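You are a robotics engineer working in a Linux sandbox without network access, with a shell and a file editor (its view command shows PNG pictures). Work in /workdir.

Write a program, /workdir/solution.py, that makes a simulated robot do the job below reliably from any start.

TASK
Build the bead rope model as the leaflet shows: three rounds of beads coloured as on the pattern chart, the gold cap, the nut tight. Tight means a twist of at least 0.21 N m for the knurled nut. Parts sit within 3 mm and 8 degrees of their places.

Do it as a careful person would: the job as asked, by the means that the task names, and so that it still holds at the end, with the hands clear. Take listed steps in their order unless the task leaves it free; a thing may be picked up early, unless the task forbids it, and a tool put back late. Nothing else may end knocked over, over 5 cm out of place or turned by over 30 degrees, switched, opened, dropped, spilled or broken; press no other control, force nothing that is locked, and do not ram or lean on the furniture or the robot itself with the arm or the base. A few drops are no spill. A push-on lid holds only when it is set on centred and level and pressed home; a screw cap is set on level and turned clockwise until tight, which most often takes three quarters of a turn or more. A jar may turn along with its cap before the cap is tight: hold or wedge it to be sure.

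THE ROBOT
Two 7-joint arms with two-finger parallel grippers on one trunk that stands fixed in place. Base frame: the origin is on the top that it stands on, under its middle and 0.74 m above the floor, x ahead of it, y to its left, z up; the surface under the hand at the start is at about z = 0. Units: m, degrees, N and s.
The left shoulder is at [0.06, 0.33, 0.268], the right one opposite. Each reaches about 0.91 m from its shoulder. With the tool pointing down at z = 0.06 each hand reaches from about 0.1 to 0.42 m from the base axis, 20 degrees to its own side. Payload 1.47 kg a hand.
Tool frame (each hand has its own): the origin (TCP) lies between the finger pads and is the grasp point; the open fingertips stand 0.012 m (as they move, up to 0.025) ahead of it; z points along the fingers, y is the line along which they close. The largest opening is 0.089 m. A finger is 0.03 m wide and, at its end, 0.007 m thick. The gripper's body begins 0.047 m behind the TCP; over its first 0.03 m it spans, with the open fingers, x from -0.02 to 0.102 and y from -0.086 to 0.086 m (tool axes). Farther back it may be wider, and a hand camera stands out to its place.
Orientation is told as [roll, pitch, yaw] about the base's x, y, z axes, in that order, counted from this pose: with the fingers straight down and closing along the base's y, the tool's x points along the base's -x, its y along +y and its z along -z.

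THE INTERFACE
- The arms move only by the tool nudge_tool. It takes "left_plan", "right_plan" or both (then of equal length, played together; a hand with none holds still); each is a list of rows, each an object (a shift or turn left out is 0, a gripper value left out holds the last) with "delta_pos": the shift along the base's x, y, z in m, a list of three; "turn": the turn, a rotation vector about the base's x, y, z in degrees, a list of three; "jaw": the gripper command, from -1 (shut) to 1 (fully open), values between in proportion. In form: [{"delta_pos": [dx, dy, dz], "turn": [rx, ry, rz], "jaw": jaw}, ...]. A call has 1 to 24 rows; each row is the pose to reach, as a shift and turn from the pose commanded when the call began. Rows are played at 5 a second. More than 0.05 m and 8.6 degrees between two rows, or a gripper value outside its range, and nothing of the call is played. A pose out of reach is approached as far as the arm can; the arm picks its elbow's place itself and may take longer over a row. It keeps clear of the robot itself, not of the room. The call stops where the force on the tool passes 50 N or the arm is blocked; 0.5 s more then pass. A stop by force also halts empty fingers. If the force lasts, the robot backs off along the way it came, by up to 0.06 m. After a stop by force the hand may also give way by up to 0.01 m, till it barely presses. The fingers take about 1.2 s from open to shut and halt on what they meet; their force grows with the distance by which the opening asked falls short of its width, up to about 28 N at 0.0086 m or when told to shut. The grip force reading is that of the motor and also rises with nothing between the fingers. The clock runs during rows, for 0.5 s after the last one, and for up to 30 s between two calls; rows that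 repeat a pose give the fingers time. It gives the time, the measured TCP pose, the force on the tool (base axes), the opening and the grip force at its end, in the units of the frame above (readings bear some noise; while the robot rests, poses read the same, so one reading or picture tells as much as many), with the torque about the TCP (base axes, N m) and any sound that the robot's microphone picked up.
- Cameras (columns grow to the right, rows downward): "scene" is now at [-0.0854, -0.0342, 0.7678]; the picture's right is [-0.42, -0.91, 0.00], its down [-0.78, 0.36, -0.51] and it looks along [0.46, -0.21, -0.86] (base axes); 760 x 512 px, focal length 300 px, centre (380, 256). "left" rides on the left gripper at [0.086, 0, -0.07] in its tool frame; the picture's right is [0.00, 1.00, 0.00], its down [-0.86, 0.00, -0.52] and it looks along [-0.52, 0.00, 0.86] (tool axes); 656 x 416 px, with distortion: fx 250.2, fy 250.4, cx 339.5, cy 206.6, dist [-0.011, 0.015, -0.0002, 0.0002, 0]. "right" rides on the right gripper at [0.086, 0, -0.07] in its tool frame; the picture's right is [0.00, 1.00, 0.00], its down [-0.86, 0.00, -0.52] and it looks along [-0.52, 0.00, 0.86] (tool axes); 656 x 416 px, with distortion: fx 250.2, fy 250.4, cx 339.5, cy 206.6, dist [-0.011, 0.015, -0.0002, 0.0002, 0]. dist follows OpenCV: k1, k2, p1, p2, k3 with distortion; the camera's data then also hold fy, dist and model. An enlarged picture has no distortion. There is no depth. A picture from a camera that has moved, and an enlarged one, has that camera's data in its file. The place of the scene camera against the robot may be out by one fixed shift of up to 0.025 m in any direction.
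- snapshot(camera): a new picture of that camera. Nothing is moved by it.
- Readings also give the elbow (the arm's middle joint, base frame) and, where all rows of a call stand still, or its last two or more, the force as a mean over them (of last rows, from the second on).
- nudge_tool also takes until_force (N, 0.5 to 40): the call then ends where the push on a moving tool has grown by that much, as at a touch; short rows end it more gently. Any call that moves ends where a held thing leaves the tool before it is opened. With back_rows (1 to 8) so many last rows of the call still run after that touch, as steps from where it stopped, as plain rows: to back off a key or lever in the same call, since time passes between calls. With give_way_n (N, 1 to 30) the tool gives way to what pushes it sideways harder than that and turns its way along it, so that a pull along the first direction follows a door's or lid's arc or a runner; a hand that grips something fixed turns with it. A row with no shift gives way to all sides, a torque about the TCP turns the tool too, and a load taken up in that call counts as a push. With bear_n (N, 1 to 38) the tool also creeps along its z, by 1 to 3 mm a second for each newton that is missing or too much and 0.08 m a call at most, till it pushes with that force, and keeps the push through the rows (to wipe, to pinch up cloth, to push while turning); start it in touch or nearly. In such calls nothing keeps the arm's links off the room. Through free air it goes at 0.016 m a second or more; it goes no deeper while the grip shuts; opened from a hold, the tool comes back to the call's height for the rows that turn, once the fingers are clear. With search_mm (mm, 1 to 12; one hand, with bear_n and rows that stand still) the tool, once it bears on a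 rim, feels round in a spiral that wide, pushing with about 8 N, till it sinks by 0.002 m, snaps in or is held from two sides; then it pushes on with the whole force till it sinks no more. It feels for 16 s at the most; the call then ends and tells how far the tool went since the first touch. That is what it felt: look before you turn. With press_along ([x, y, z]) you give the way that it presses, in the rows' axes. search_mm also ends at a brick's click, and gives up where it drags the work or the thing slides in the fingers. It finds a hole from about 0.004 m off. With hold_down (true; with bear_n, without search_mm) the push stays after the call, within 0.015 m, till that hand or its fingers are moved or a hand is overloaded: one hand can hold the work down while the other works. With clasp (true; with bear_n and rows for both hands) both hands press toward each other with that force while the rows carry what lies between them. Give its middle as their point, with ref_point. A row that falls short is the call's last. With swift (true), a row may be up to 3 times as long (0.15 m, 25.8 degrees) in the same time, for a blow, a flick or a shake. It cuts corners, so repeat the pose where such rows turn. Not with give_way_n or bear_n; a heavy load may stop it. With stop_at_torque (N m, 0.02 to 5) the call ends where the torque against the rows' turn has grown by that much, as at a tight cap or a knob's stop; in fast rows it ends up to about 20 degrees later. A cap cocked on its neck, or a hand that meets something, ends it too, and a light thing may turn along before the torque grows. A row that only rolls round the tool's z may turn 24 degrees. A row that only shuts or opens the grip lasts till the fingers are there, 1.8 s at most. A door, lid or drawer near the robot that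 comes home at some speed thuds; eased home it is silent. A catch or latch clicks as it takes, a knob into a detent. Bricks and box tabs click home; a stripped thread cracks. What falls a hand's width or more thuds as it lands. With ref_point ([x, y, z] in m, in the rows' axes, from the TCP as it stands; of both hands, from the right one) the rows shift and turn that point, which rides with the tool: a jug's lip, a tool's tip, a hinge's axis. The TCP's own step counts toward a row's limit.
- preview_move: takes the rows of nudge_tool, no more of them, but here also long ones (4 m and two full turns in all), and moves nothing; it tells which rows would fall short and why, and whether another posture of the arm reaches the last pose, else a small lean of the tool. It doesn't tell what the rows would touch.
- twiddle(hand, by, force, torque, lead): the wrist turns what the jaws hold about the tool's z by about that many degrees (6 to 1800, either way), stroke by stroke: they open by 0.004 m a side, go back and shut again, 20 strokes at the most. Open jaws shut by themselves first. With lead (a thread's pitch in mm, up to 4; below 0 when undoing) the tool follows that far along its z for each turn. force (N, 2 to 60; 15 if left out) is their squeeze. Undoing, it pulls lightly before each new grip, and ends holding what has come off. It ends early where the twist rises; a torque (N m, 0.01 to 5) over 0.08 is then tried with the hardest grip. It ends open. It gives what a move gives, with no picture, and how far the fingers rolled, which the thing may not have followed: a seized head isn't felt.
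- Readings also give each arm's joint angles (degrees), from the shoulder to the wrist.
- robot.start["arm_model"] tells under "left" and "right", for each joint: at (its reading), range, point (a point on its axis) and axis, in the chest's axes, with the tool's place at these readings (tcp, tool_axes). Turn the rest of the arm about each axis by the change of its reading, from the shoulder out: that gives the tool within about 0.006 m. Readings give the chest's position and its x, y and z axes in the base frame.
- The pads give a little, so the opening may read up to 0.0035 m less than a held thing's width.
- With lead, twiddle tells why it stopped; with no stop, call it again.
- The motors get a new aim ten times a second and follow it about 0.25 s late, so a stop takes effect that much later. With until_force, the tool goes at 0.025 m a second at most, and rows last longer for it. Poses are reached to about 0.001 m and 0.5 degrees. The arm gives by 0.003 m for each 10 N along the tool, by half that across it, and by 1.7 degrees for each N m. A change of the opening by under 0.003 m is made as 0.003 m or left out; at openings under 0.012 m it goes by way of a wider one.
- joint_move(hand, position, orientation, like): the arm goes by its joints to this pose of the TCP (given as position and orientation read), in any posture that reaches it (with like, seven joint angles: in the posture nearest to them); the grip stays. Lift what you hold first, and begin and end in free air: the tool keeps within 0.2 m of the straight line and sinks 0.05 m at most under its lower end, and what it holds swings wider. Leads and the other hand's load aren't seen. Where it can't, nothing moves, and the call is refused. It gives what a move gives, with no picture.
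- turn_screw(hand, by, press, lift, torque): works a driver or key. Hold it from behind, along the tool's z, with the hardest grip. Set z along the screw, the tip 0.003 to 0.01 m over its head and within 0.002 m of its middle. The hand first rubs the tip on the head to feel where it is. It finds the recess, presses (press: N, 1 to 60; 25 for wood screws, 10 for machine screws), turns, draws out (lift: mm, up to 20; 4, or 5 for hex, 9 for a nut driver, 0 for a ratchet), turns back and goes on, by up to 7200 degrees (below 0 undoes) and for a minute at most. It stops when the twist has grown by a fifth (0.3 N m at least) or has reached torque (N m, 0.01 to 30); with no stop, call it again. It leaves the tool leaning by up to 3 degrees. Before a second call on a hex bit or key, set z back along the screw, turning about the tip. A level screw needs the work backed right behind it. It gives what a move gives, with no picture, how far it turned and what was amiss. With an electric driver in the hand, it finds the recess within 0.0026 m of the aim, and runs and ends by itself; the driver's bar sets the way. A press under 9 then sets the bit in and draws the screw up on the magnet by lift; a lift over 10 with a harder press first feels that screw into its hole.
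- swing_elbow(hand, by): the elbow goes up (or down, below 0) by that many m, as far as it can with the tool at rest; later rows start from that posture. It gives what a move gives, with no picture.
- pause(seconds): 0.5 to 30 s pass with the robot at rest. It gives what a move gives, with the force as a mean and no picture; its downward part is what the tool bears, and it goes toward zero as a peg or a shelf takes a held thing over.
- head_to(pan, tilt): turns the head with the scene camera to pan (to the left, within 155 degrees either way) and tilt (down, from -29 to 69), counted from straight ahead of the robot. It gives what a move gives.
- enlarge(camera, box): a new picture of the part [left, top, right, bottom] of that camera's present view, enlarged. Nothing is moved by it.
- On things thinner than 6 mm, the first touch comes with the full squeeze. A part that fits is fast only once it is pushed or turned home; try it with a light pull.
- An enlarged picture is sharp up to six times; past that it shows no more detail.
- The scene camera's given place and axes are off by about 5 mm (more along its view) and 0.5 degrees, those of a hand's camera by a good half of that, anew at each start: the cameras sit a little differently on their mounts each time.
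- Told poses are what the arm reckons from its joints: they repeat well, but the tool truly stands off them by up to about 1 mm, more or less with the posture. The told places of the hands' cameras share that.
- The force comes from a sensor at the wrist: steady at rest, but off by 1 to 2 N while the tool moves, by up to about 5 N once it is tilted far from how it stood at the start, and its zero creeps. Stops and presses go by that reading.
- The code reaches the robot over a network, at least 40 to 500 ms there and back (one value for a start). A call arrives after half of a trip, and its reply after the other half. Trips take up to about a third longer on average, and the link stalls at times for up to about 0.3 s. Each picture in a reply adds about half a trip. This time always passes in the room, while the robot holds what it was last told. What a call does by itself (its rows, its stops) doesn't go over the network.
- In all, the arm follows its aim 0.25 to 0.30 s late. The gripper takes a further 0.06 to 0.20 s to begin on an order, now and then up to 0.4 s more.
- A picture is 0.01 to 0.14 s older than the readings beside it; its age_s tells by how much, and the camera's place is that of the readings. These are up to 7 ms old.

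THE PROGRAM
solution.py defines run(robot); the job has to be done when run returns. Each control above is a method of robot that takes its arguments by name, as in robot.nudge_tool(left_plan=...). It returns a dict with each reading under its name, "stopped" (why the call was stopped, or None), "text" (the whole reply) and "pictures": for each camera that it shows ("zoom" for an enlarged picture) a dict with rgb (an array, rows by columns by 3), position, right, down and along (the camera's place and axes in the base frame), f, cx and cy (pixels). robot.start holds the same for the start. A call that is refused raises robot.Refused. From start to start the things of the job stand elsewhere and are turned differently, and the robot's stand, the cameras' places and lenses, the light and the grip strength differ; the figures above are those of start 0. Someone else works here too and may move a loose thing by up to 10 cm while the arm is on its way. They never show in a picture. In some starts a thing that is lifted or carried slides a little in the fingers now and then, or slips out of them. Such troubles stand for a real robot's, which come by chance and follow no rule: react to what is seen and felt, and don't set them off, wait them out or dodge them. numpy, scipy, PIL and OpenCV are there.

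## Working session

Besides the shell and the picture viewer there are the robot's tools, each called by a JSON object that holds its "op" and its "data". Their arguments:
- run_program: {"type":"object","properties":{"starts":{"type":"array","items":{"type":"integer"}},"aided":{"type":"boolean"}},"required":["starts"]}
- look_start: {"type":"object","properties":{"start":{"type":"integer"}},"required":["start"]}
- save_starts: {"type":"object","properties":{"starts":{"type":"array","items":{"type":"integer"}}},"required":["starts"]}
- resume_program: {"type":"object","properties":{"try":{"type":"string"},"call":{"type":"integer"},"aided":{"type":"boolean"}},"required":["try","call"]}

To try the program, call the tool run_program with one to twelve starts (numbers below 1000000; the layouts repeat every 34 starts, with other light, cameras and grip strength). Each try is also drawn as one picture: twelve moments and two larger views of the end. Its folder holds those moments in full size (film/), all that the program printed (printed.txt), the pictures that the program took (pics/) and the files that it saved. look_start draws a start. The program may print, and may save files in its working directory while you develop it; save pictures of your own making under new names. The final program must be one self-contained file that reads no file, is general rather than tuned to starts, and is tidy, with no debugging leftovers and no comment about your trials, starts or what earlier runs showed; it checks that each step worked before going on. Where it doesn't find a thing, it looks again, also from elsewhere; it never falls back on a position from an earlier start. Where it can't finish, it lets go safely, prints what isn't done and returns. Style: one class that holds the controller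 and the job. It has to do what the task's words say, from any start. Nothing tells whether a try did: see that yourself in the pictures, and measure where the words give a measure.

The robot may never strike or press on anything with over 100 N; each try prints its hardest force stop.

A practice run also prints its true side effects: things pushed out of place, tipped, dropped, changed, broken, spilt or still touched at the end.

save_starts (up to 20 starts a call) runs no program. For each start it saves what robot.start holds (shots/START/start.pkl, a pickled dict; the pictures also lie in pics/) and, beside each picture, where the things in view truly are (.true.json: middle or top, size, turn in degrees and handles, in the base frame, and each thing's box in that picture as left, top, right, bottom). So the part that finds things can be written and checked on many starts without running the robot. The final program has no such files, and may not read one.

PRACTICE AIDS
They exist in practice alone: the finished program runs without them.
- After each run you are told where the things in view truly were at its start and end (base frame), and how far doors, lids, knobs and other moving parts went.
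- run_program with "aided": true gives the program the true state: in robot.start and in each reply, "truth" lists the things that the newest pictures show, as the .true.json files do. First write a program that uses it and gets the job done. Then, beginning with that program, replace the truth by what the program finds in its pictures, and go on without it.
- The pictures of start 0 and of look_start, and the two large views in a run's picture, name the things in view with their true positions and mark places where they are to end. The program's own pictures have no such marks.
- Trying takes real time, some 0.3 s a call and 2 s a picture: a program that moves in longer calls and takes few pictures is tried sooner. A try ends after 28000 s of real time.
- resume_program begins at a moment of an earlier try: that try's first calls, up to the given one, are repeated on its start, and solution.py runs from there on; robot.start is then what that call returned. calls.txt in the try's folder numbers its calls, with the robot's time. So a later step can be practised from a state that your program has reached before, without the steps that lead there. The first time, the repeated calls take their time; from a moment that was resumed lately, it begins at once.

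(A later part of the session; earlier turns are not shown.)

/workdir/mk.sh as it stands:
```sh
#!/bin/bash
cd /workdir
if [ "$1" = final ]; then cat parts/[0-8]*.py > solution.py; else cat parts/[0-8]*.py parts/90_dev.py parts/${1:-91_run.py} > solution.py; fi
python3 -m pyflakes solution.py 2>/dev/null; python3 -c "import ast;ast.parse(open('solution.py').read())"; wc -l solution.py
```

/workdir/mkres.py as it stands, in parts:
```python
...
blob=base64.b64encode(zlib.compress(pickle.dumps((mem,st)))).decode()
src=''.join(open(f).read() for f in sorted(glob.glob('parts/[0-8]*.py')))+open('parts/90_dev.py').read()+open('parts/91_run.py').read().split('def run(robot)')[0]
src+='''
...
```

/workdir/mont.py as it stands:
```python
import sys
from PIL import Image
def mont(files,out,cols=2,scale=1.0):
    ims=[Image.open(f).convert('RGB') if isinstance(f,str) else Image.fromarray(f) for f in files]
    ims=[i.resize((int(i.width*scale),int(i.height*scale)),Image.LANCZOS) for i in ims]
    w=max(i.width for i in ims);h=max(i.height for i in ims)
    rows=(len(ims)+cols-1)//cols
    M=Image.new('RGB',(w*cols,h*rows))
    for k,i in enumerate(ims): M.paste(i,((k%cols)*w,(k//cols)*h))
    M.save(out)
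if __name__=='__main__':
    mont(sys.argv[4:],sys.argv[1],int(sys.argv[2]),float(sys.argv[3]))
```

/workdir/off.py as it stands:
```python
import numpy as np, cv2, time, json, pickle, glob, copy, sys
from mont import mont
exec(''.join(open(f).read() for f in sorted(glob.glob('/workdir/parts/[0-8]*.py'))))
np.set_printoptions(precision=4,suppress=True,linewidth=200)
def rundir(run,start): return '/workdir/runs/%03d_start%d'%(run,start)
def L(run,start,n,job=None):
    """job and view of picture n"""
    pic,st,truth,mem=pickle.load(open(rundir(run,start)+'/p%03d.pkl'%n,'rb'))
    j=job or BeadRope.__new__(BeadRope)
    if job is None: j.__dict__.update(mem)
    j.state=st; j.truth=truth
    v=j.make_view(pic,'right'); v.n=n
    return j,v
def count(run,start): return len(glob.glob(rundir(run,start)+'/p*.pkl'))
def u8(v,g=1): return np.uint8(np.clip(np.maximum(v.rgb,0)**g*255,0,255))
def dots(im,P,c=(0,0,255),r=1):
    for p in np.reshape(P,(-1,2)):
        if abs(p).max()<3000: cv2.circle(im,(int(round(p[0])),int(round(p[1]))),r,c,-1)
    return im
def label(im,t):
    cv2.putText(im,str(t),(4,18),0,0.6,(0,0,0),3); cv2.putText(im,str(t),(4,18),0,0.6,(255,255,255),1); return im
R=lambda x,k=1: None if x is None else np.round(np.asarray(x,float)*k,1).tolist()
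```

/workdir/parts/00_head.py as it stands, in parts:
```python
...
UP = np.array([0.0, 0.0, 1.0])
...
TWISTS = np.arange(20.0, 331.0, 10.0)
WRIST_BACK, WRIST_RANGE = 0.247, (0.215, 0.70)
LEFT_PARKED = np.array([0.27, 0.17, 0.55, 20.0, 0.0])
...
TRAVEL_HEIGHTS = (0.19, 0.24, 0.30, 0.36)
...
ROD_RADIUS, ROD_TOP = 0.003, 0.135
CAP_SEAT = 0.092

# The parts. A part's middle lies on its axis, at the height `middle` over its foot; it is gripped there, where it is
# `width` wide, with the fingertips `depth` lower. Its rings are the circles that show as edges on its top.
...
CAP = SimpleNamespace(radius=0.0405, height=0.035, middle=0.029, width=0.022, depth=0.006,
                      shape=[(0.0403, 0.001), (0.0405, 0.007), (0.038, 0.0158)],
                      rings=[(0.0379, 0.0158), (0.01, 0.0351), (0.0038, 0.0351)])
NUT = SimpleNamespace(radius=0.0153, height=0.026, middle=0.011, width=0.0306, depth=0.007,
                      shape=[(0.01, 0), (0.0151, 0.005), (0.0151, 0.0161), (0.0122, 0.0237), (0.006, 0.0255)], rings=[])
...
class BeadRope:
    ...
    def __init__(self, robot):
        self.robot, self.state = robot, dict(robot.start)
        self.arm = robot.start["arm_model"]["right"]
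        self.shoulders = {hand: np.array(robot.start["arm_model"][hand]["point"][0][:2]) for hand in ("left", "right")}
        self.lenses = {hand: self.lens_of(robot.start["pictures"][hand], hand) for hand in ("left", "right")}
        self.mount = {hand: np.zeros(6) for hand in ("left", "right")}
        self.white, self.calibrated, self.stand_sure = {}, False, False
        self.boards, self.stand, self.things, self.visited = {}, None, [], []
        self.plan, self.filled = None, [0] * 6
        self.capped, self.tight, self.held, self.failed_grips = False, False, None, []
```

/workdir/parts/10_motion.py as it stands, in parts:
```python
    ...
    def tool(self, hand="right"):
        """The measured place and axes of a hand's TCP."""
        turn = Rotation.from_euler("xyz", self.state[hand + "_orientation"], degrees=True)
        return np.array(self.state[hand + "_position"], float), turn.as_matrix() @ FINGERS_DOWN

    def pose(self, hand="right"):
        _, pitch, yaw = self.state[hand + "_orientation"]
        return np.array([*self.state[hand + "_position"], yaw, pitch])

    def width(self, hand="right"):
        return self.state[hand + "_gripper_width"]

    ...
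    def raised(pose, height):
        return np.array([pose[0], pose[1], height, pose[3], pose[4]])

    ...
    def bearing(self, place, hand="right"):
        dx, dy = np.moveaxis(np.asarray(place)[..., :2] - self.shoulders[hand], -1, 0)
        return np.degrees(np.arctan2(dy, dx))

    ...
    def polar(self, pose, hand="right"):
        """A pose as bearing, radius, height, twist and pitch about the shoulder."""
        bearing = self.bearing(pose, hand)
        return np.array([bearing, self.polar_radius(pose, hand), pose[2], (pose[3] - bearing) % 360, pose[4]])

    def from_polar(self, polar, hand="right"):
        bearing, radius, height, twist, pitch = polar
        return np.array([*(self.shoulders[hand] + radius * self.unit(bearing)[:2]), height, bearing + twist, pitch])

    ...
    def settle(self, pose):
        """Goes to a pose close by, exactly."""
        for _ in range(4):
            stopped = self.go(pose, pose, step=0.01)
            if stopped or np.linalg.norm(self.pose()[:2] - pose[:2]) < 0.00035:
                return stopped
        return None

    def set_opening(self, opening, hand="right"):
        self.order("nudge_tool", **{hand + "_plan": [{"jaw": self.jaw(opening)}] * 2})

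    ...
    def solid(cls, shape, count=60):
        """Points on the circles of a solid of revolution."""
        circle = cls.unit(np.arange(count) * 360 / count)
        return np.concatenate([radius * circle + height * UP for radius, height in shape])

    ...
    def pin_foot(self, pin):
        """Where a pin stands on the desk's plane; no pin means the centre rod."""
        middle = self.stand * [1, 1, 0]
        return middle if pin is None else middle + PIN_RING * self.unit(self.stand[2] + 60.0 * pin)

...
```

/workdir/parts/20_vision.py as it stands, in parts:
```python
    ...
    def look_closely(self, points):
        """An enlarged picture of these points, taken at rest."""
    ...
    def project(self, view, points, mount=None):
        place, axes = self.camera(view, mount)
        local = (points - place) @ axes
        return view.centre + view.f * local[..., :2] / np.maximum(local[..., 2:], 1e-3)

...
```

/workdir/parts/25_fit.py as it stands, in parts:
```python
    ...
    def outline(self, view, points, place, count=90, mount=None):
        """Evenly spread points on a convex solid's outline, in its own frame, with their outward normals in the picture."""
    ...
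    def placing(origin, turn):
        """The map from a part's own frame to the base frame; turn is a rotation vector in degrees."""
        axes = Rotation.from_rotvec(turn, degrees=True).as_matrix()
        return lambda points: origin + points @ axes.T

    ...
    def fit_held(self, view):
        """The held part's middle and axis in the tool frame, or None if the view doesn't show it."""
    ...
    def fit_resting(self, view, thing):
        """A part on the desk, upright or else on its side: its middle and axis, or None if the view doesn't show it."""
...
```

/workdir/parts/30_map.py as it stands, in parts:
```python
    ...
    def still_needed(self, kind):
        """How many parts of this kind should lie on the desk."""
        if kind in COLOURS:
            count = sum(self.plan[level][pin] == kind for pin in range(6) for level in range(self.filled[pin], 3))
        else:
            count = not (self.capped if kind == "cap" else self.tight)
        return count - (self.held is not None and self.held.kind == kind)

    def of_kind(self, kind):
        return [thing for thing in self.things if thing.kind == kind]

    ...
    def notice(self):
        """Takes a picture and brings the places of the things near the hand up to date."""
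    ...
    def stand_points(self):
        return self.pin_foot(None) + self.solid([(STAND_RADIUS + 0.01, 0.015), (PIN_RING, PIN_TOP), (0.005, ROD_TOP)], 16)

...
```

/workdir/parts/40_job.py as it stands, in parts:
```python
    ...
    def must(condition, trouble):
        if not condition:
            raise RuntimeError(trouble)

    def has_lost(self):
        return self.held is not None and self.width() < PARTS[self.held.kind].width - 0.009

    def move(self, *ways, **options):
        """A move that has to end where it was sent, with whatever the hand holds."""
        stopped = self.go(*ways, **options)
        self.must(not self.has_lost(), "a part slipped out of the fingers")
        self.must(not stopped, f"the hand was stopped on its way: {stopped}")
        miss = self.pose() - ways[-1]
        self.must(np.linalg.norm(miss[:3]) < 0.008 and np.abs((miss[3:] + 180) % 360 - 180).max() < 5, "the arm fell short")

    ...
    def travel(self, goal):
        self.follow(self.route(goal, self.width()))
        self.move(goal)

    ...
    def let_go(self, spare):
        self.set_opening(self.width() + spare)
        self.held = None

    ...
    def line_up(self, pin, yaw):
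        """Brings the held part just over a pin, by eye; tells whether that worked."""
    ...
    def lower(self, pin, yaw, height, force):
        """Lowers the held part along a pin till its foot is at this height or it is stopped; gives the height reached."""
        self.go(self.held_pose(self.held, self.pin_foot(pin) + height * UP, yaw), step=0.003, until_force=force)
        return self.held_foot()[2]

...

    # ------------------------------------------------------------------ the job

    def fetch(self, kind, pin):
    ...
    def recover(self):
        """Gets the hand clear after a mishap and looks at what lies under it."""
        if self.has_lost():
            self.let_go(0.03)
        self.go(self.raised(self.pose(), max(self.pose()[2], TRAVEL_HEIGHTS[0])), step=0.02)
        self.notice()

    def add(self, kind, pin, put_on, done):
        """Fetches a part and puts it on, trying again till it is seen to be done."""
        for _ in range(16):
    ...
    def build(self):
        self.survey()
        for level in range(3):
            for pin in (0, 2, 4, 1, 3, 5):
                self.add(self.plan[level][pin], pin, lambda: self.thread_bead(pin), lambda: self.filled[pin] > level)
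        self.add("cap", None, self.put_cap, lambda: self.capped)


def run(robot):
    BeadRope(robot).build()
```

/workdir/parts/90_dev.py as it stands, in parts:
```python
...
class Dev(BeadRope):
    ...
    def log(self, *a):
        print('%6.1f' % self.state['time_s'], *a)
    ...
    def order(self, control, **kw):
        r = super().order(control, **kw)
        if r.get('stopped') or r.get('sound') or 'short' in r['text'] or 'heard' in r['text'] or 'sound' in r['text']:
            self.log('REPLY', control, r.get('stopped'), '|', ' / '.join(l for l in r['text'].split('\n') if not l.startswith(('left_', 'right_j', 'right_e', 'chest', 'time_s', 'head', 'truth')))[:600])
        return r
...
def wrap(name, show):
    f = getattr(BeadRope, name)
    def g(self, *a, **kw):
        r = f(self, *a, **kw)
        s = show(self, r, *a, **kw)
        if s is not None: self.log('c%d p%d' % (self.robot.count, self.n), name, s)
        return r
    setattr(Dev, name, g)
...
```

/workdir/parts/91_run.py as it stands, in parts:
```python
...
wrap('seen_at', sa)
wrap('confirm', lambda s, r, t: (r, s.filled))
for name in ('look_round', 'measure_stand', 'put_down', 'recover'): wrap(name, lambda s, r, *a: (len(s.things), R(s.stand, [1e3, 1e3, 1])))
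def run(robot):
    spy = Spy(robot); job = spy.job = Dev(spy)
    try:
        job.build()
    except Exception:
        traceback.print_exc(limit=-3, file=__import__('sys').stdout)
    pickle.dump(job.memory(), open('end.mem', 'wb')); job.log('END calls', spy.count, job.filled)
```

View /workdir/v/a.png

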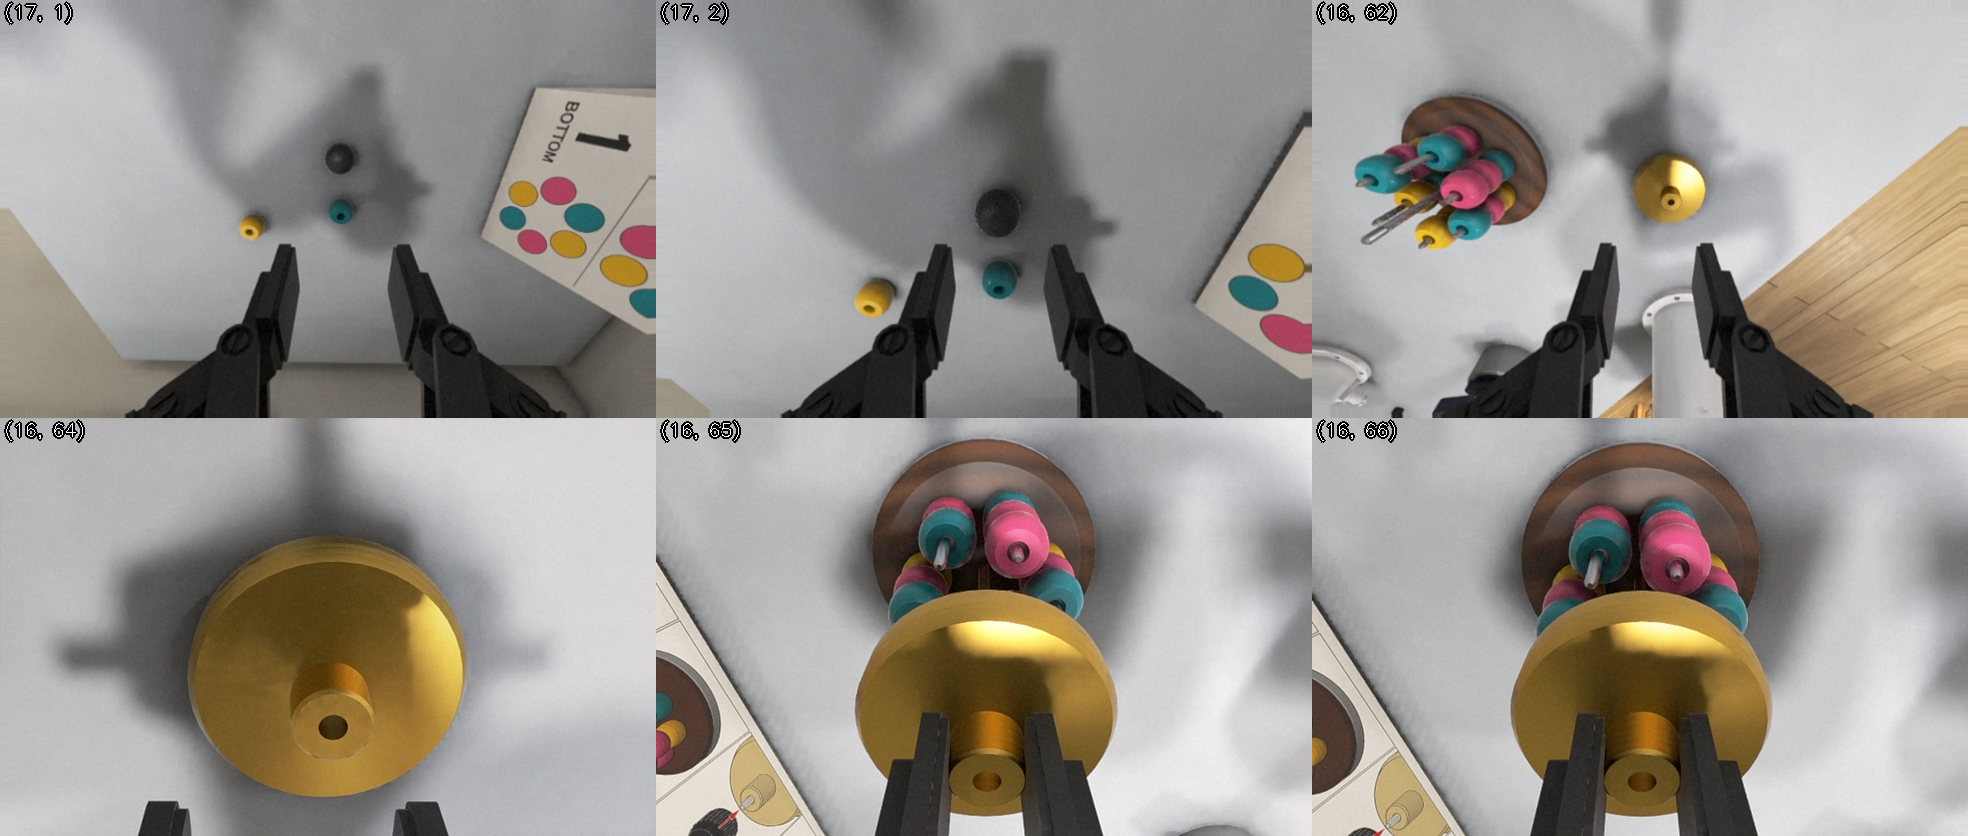

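View /workdir/runs/017_start13/film.png

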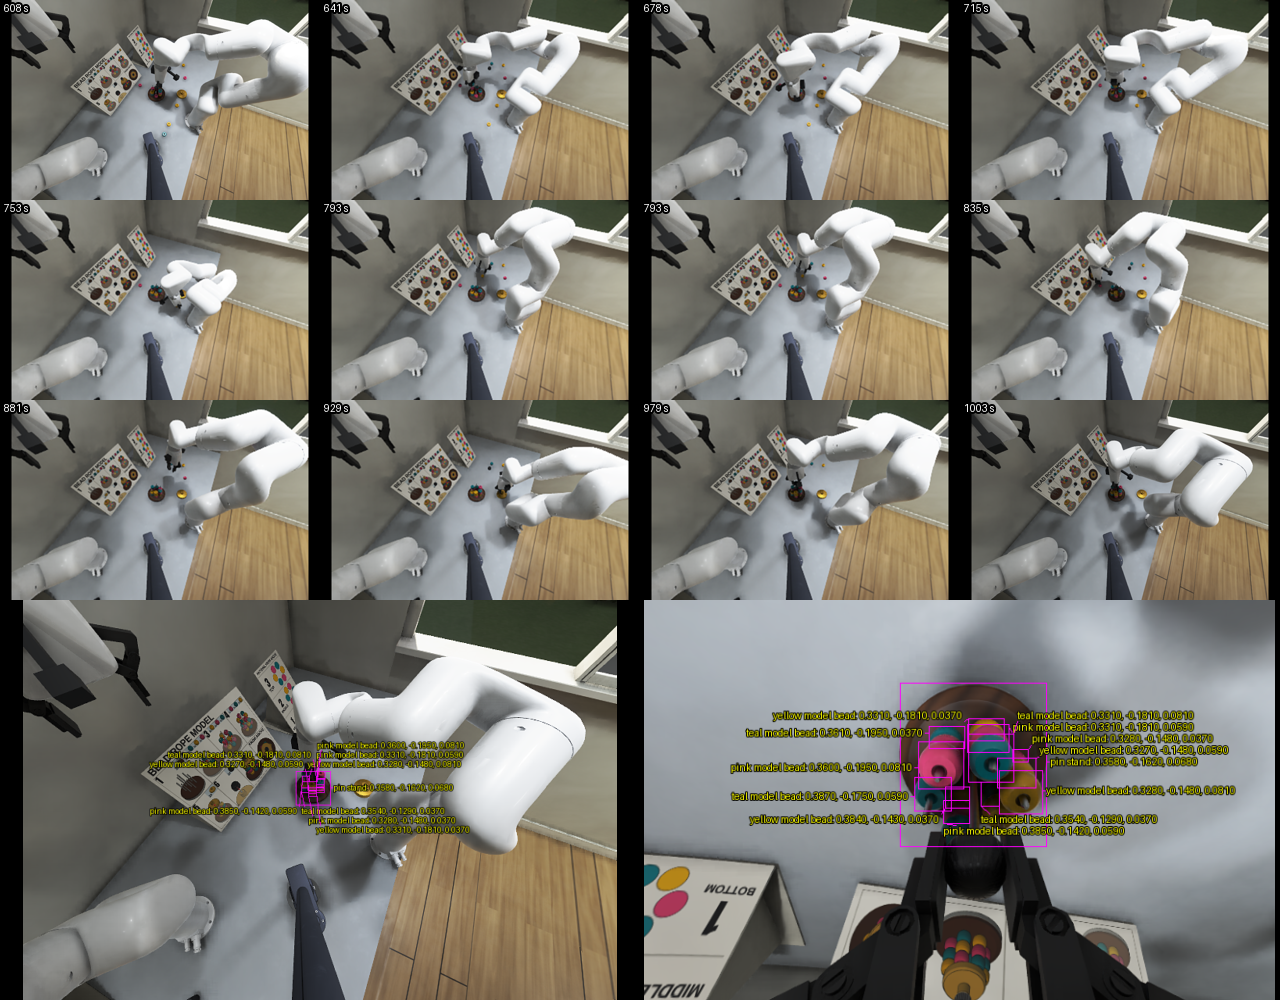

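```bash
cd /workdir; rm -f v/a.png; cat > t10.py <<'EOF'
from off import *
ims=[]
def draw(j,v,mid,axis=UP,c=(0,255,0)):
    up=Rotation.align_vectors([axis],[UP])[0]
    pl=j.placing(mid-up.apply(NUT.middle*UP),up.as_rotvec(degrees=True))
    P,_=j.outline(v,j.solid(NUT.shape,48),pl,120); return j.project(v,pl(P))
for n in (3,4,6):
    j,v=L(17,13,n); p,A=v.tool
    if n==3: mid=np.array([0.5712,-0.3679,0.011]); mid[:2]=j.things[0].place[:2]+[0,-0.0046]; ax=UP
    else: mid=p+A@[0.0002,0,0.0178]; ax=-A[:,2]
    P=draw(j,v,mid,ax); c=P.mean(0); r=np.ptp(P,axis=0).max()*0.65; k=600/(2*r)
    M=np.array([[k,0,300-k*c[0]],[0,k,300-k*c[1]]])
    im=cv2.warpAffine(u8(v,0.45),M,(600,600),flags=cv2.INTER_CUBIC)
    ims.append(dots(im,P*k+M[:,2],(0,255,0),1))
mont(ims,'v/a.png',3,1)
EOF
python3 t10.py
```

```text
(no output)
```

View /workdir/v/a.png

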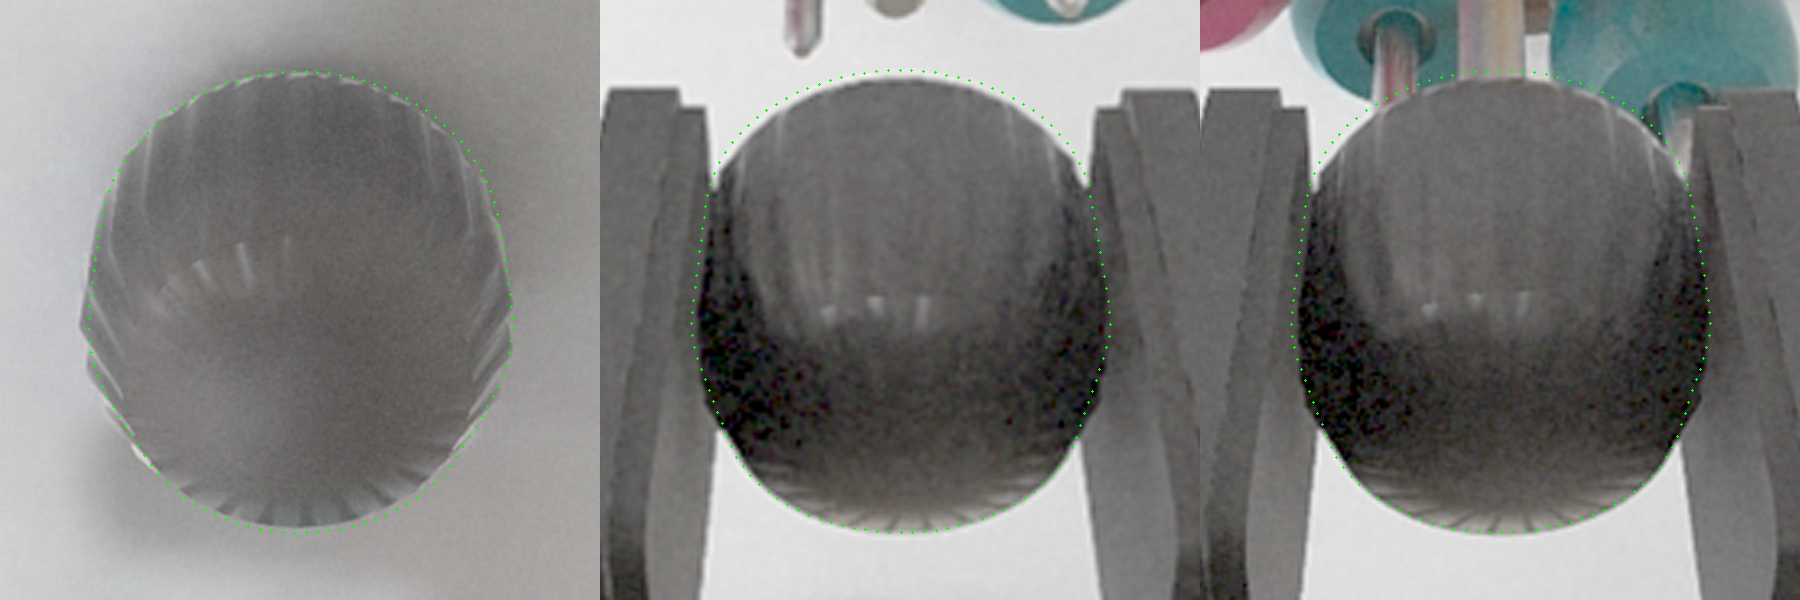

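```bash
cd /workdir; cat > t11.py <<'EOF'
from off import *
for sh in ([(0.01, 0), (0.0151, 0.005), (0.0151, 0.0161), (0.0122, 0.0237), (0.006, 0.0255)],
           [(0.01, 0), (0.0149, 0.0053), (0.0151, 0.0161), (0.0122, 0.0237), (0.006, 0.0255)],
           [(0.01, 0), (0.0147, 0.0052), (0.015, 0.0161), (0.012, 0.0237), (0.006, 0.0257)],
           [(0.01, 0), (0.0146, 0.005), (0.015, 0.0161), (0.012, 0.0235), (0.006, 0.026)],
           [(0.01, 0), (0.0145, 0.005), (0.0152, 0.016), (0.012, 0.0235), (0.006, 0.026)]):
    NUT.shape=sh; out=[]
    j,v=L(17,13,3); f=j.fit_resting(v,j.of_kind('nut')[0]); out.append((round(f.share,2),R(f.middle[:2],1e3)))
    for n in (4,5):
        for m in ([0,0,0.0178],[0.002,0,0.016]):
            j,v=L(17,13,n); j.held.middle=np.array(m); j.held.axis=-UP
            f=j.fit_held(v); out.append((round(f.share,2),R(f.middle[[0,2]],1e3),R(np.degrees(f.axis[0]))))
    print(out)
EOF
python3 t11.py
```

```text
[(0.68, [572.1, -365.1]), (0.94, [-1.8, 19.3], 1.1), (0.97, [-1.8, 19.2], 1.1), (0.97, [-1.8, 19.2], 0.9), (0.9, [-1.5, 19.0], -0.0)]
[(0.62, [571.9, -365.1]), (1.0, [-0.9, 18.6], 1.6), (1.0, [-0.9, 18.6], 1.4), (0.97, [-0.7, 18.5], 1.2), (1.0, [-0.7, 18.5], 1.2)]
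[(0.68, [571.8, -365.2]), (1.0, [-0.2, 17.9], 1.0), (0.97, [-0.2, 17.9], 1.0), (0.94, [0.0, 17.7], 0.7), (0.9, [0.1, 17.7], 0.6)]
[(0.78, [571.7, -365.1]), (1.0, [0.1, 17.5], 0.9), (0.97, [0.2, 17.4], 0.6), (0.97, [0.2, 17.4], 0.7), (1.0, [0.3, 17.4], 0.7)]
[(0.76, [571.6, -365.0]), (1.0, [0.4, 17.3], 0.8), (1.0, [0.4, 17.3], 0.6), (0.97, [0.5, 17.2], 0.9), (0.94, [0.6, 17.1], 0.5)]
```

```bash
cd /workdir; python3 - <<'EOF'
def sub(f, a, b):
    s=open(f).read(); assert a in s, (f,a); open(f,'w').write(s.replace(a,b,1))
j='parts/40_job.py'; h='parts/00_head.py'
sub(h,"[(0.01, 0), (0.0151, 0.005), (0.0151, 0.0161), (0.0122, 0.0237), (0.006, 0.0255)]","[(0.01, 0), (0.01465, 0.005), (0.015, 0.0161), (0.012, 0.0236), (0.006, 0.0258)]")
sub(h,"CAP_SEAT = 0.092\n","CAP_SEAT = 0.092\nTIGHTENING_TORQUE, NUT_PRESS = 0.28, 14\n")
sub(h,"self.capped, self.tight, self.held, self.failed_grips = False, False, None, []","self.capped, self.nut_on, self.tight = False, False, False\n        self.held, self.failed_grips = None, []")
sub('parts/30_map.py','else self.tight)','else self.nut_on)')
sub(j,'''    # ------------------------------------------------------------------ the job
''','''    def turn_nut(self, degrees, step, torque):
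        """Presses on the gripped nut and turns it clockwise about the rod; tells whether the twist grew by this much."""
        rod = (self.pin_foot(None) - self.tool()[0]) * [1, 1, 0]
        rows = [{"turn": [0, 0, -float(angle)]} for angle in np.arange(step, degrees + 0.01, step)[:24]]
        return bool(self.order("nudge_tool", right_plan=rows, ref_point=rod.tolist(), bear_n=NUT_PRESS, stop_at_torque=torque)["stopped"])

    def twist_felt(self):
        return self.order("pause", seconds=0.5)["right_ft_torque"][2]

    def put_nut(self):
        """Tries once to set the held nut on the rod."""
        yaw = self.bearing(self.stand) + TWISTS[-1] - 5
        if not self.line_up(None, yaw):
            return
        if self.lower(None, yaw, CAP_SEAT + CAP.height - 0.003, 4) < ROD_TOP - 0.0015 and not self.has_lost():
            self.turn_nut(120, 5, 0.08)
            self.let_go(0.008)
            self.nut_on = True
        else:
            self.move(self.raised(self.pose(), 0.19), step=0.02)

    def tighten_nut(self):
        """Turns the nut down, stroke by stroke, till it takes the tightening torque."""
        height = self.pose()[2]
        for _ in range(12):
            self.set_opening(NUT.width + 0.008)
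            self.settle(np.array([*self.stand[:2], height, self.bearing(self.stand) + TWISTS[-1] - 5, 0]))
            zero = self.twist_felt()
            self.set_opening(NUT.width - 0.012)
            self.must(abs(self.width() - NUT.width) < 0.004, "the nut isn't on the rod")
            snug = False
            while self.polar(self.pose())[3] > TWISTS[0] + 10:
                left = self.polar(self.pose())[3] - TWISTS[0]
                if snug:
                    self.turn_nut(min(left, 4), 1, 0.2)
                else:
                    snug = self.turn_nut(left, 4, 0.07)
                if self.twist_felt() - zero >= TIGHTENING_TORQUE:
                    self.tight = True
                    self.set_opening(NUT.width + 0.012)
                    self.move(self.raised(self.pose(), 0.22), step=0.02)
                    return
            height = self.pose()[2]

    # ------------------------------------------------------------------ the job
''')
sub(j,'''lambda: self.capped)
''','''lambda: self.capped)
        self.add("nut", None, self.put_nut, lambda: self.nut_on)
        self.tighten_nut()
        self.look_closely(self.stand_points())
''')
sub(j,'''max(self.pose()[2], TRAVEL_HEIGHTS[0])), step=0.02)
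        self.notice()
''','''max(self.pose()[2], TRAVEL_HEIGHTS[0])), step=0.02)
        self.notice()
        if abs(self.state["right_joint angles"][2]) > 60:
            self.travel(self.from_polar([0, UPRIGHT_ARM, TRAVEL_HEIGHTS[-1], self.polar(self.pose())[3], 0]))
''')
sub(h,"WRIST_BACK, WRIST_RANGE = 0.247, (0.215, 0.70)","WRIST_BACK, WRIST_RANGE, UPRIGHT_ARM = 0.247, (0.215, 0.70), 0.46")
r='parts/91_run.py'
sub(r,"wrap('confirm'","""wrap('turn_nut', lambda s, r, *a: (r, a, R(s.pose()[:3] - s.pin_foot(None), 1e3), R(s.polar(s.pose())[3]), s.state['right_wrist_force'], s.state['right_ft_torque'], s.width()))
wrap('twist_felt', lambda s, r: (r, s.state['right_wrist_force'], R(s.pose()[2], 1e3)))
wrap('right_posture', lambda s, r: None if abs(s.state['right_joint angles'][2]) < 18 else ('LEFT', s.state['right_joint angles']))
wrap('confirm'""")
sub('parts/90_dev.py',"if not l.startswith(('left_', 'right_j', 'right_e',","if not l.startswith(('left_', 'right_j', 'right_e', 'right_o', 'right_f', 'stopped in', 'right joints',")
sub('parts/90_dev.py',"self.log('REPLY', control, r.get('stopped'),","self.log('REPLY', control, str(r.get('stopped'))[:90], r.get('sound'),")
sub(r,"job.log('END calls', spy.count, job.filled)","job.log('END calls', spy.count, job.filled, job.capped, job.nut_on, job.tight)\n    print('.\\n' * 1200)")
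EOF
./mk.sh
```

```text
1451 solution.py
```

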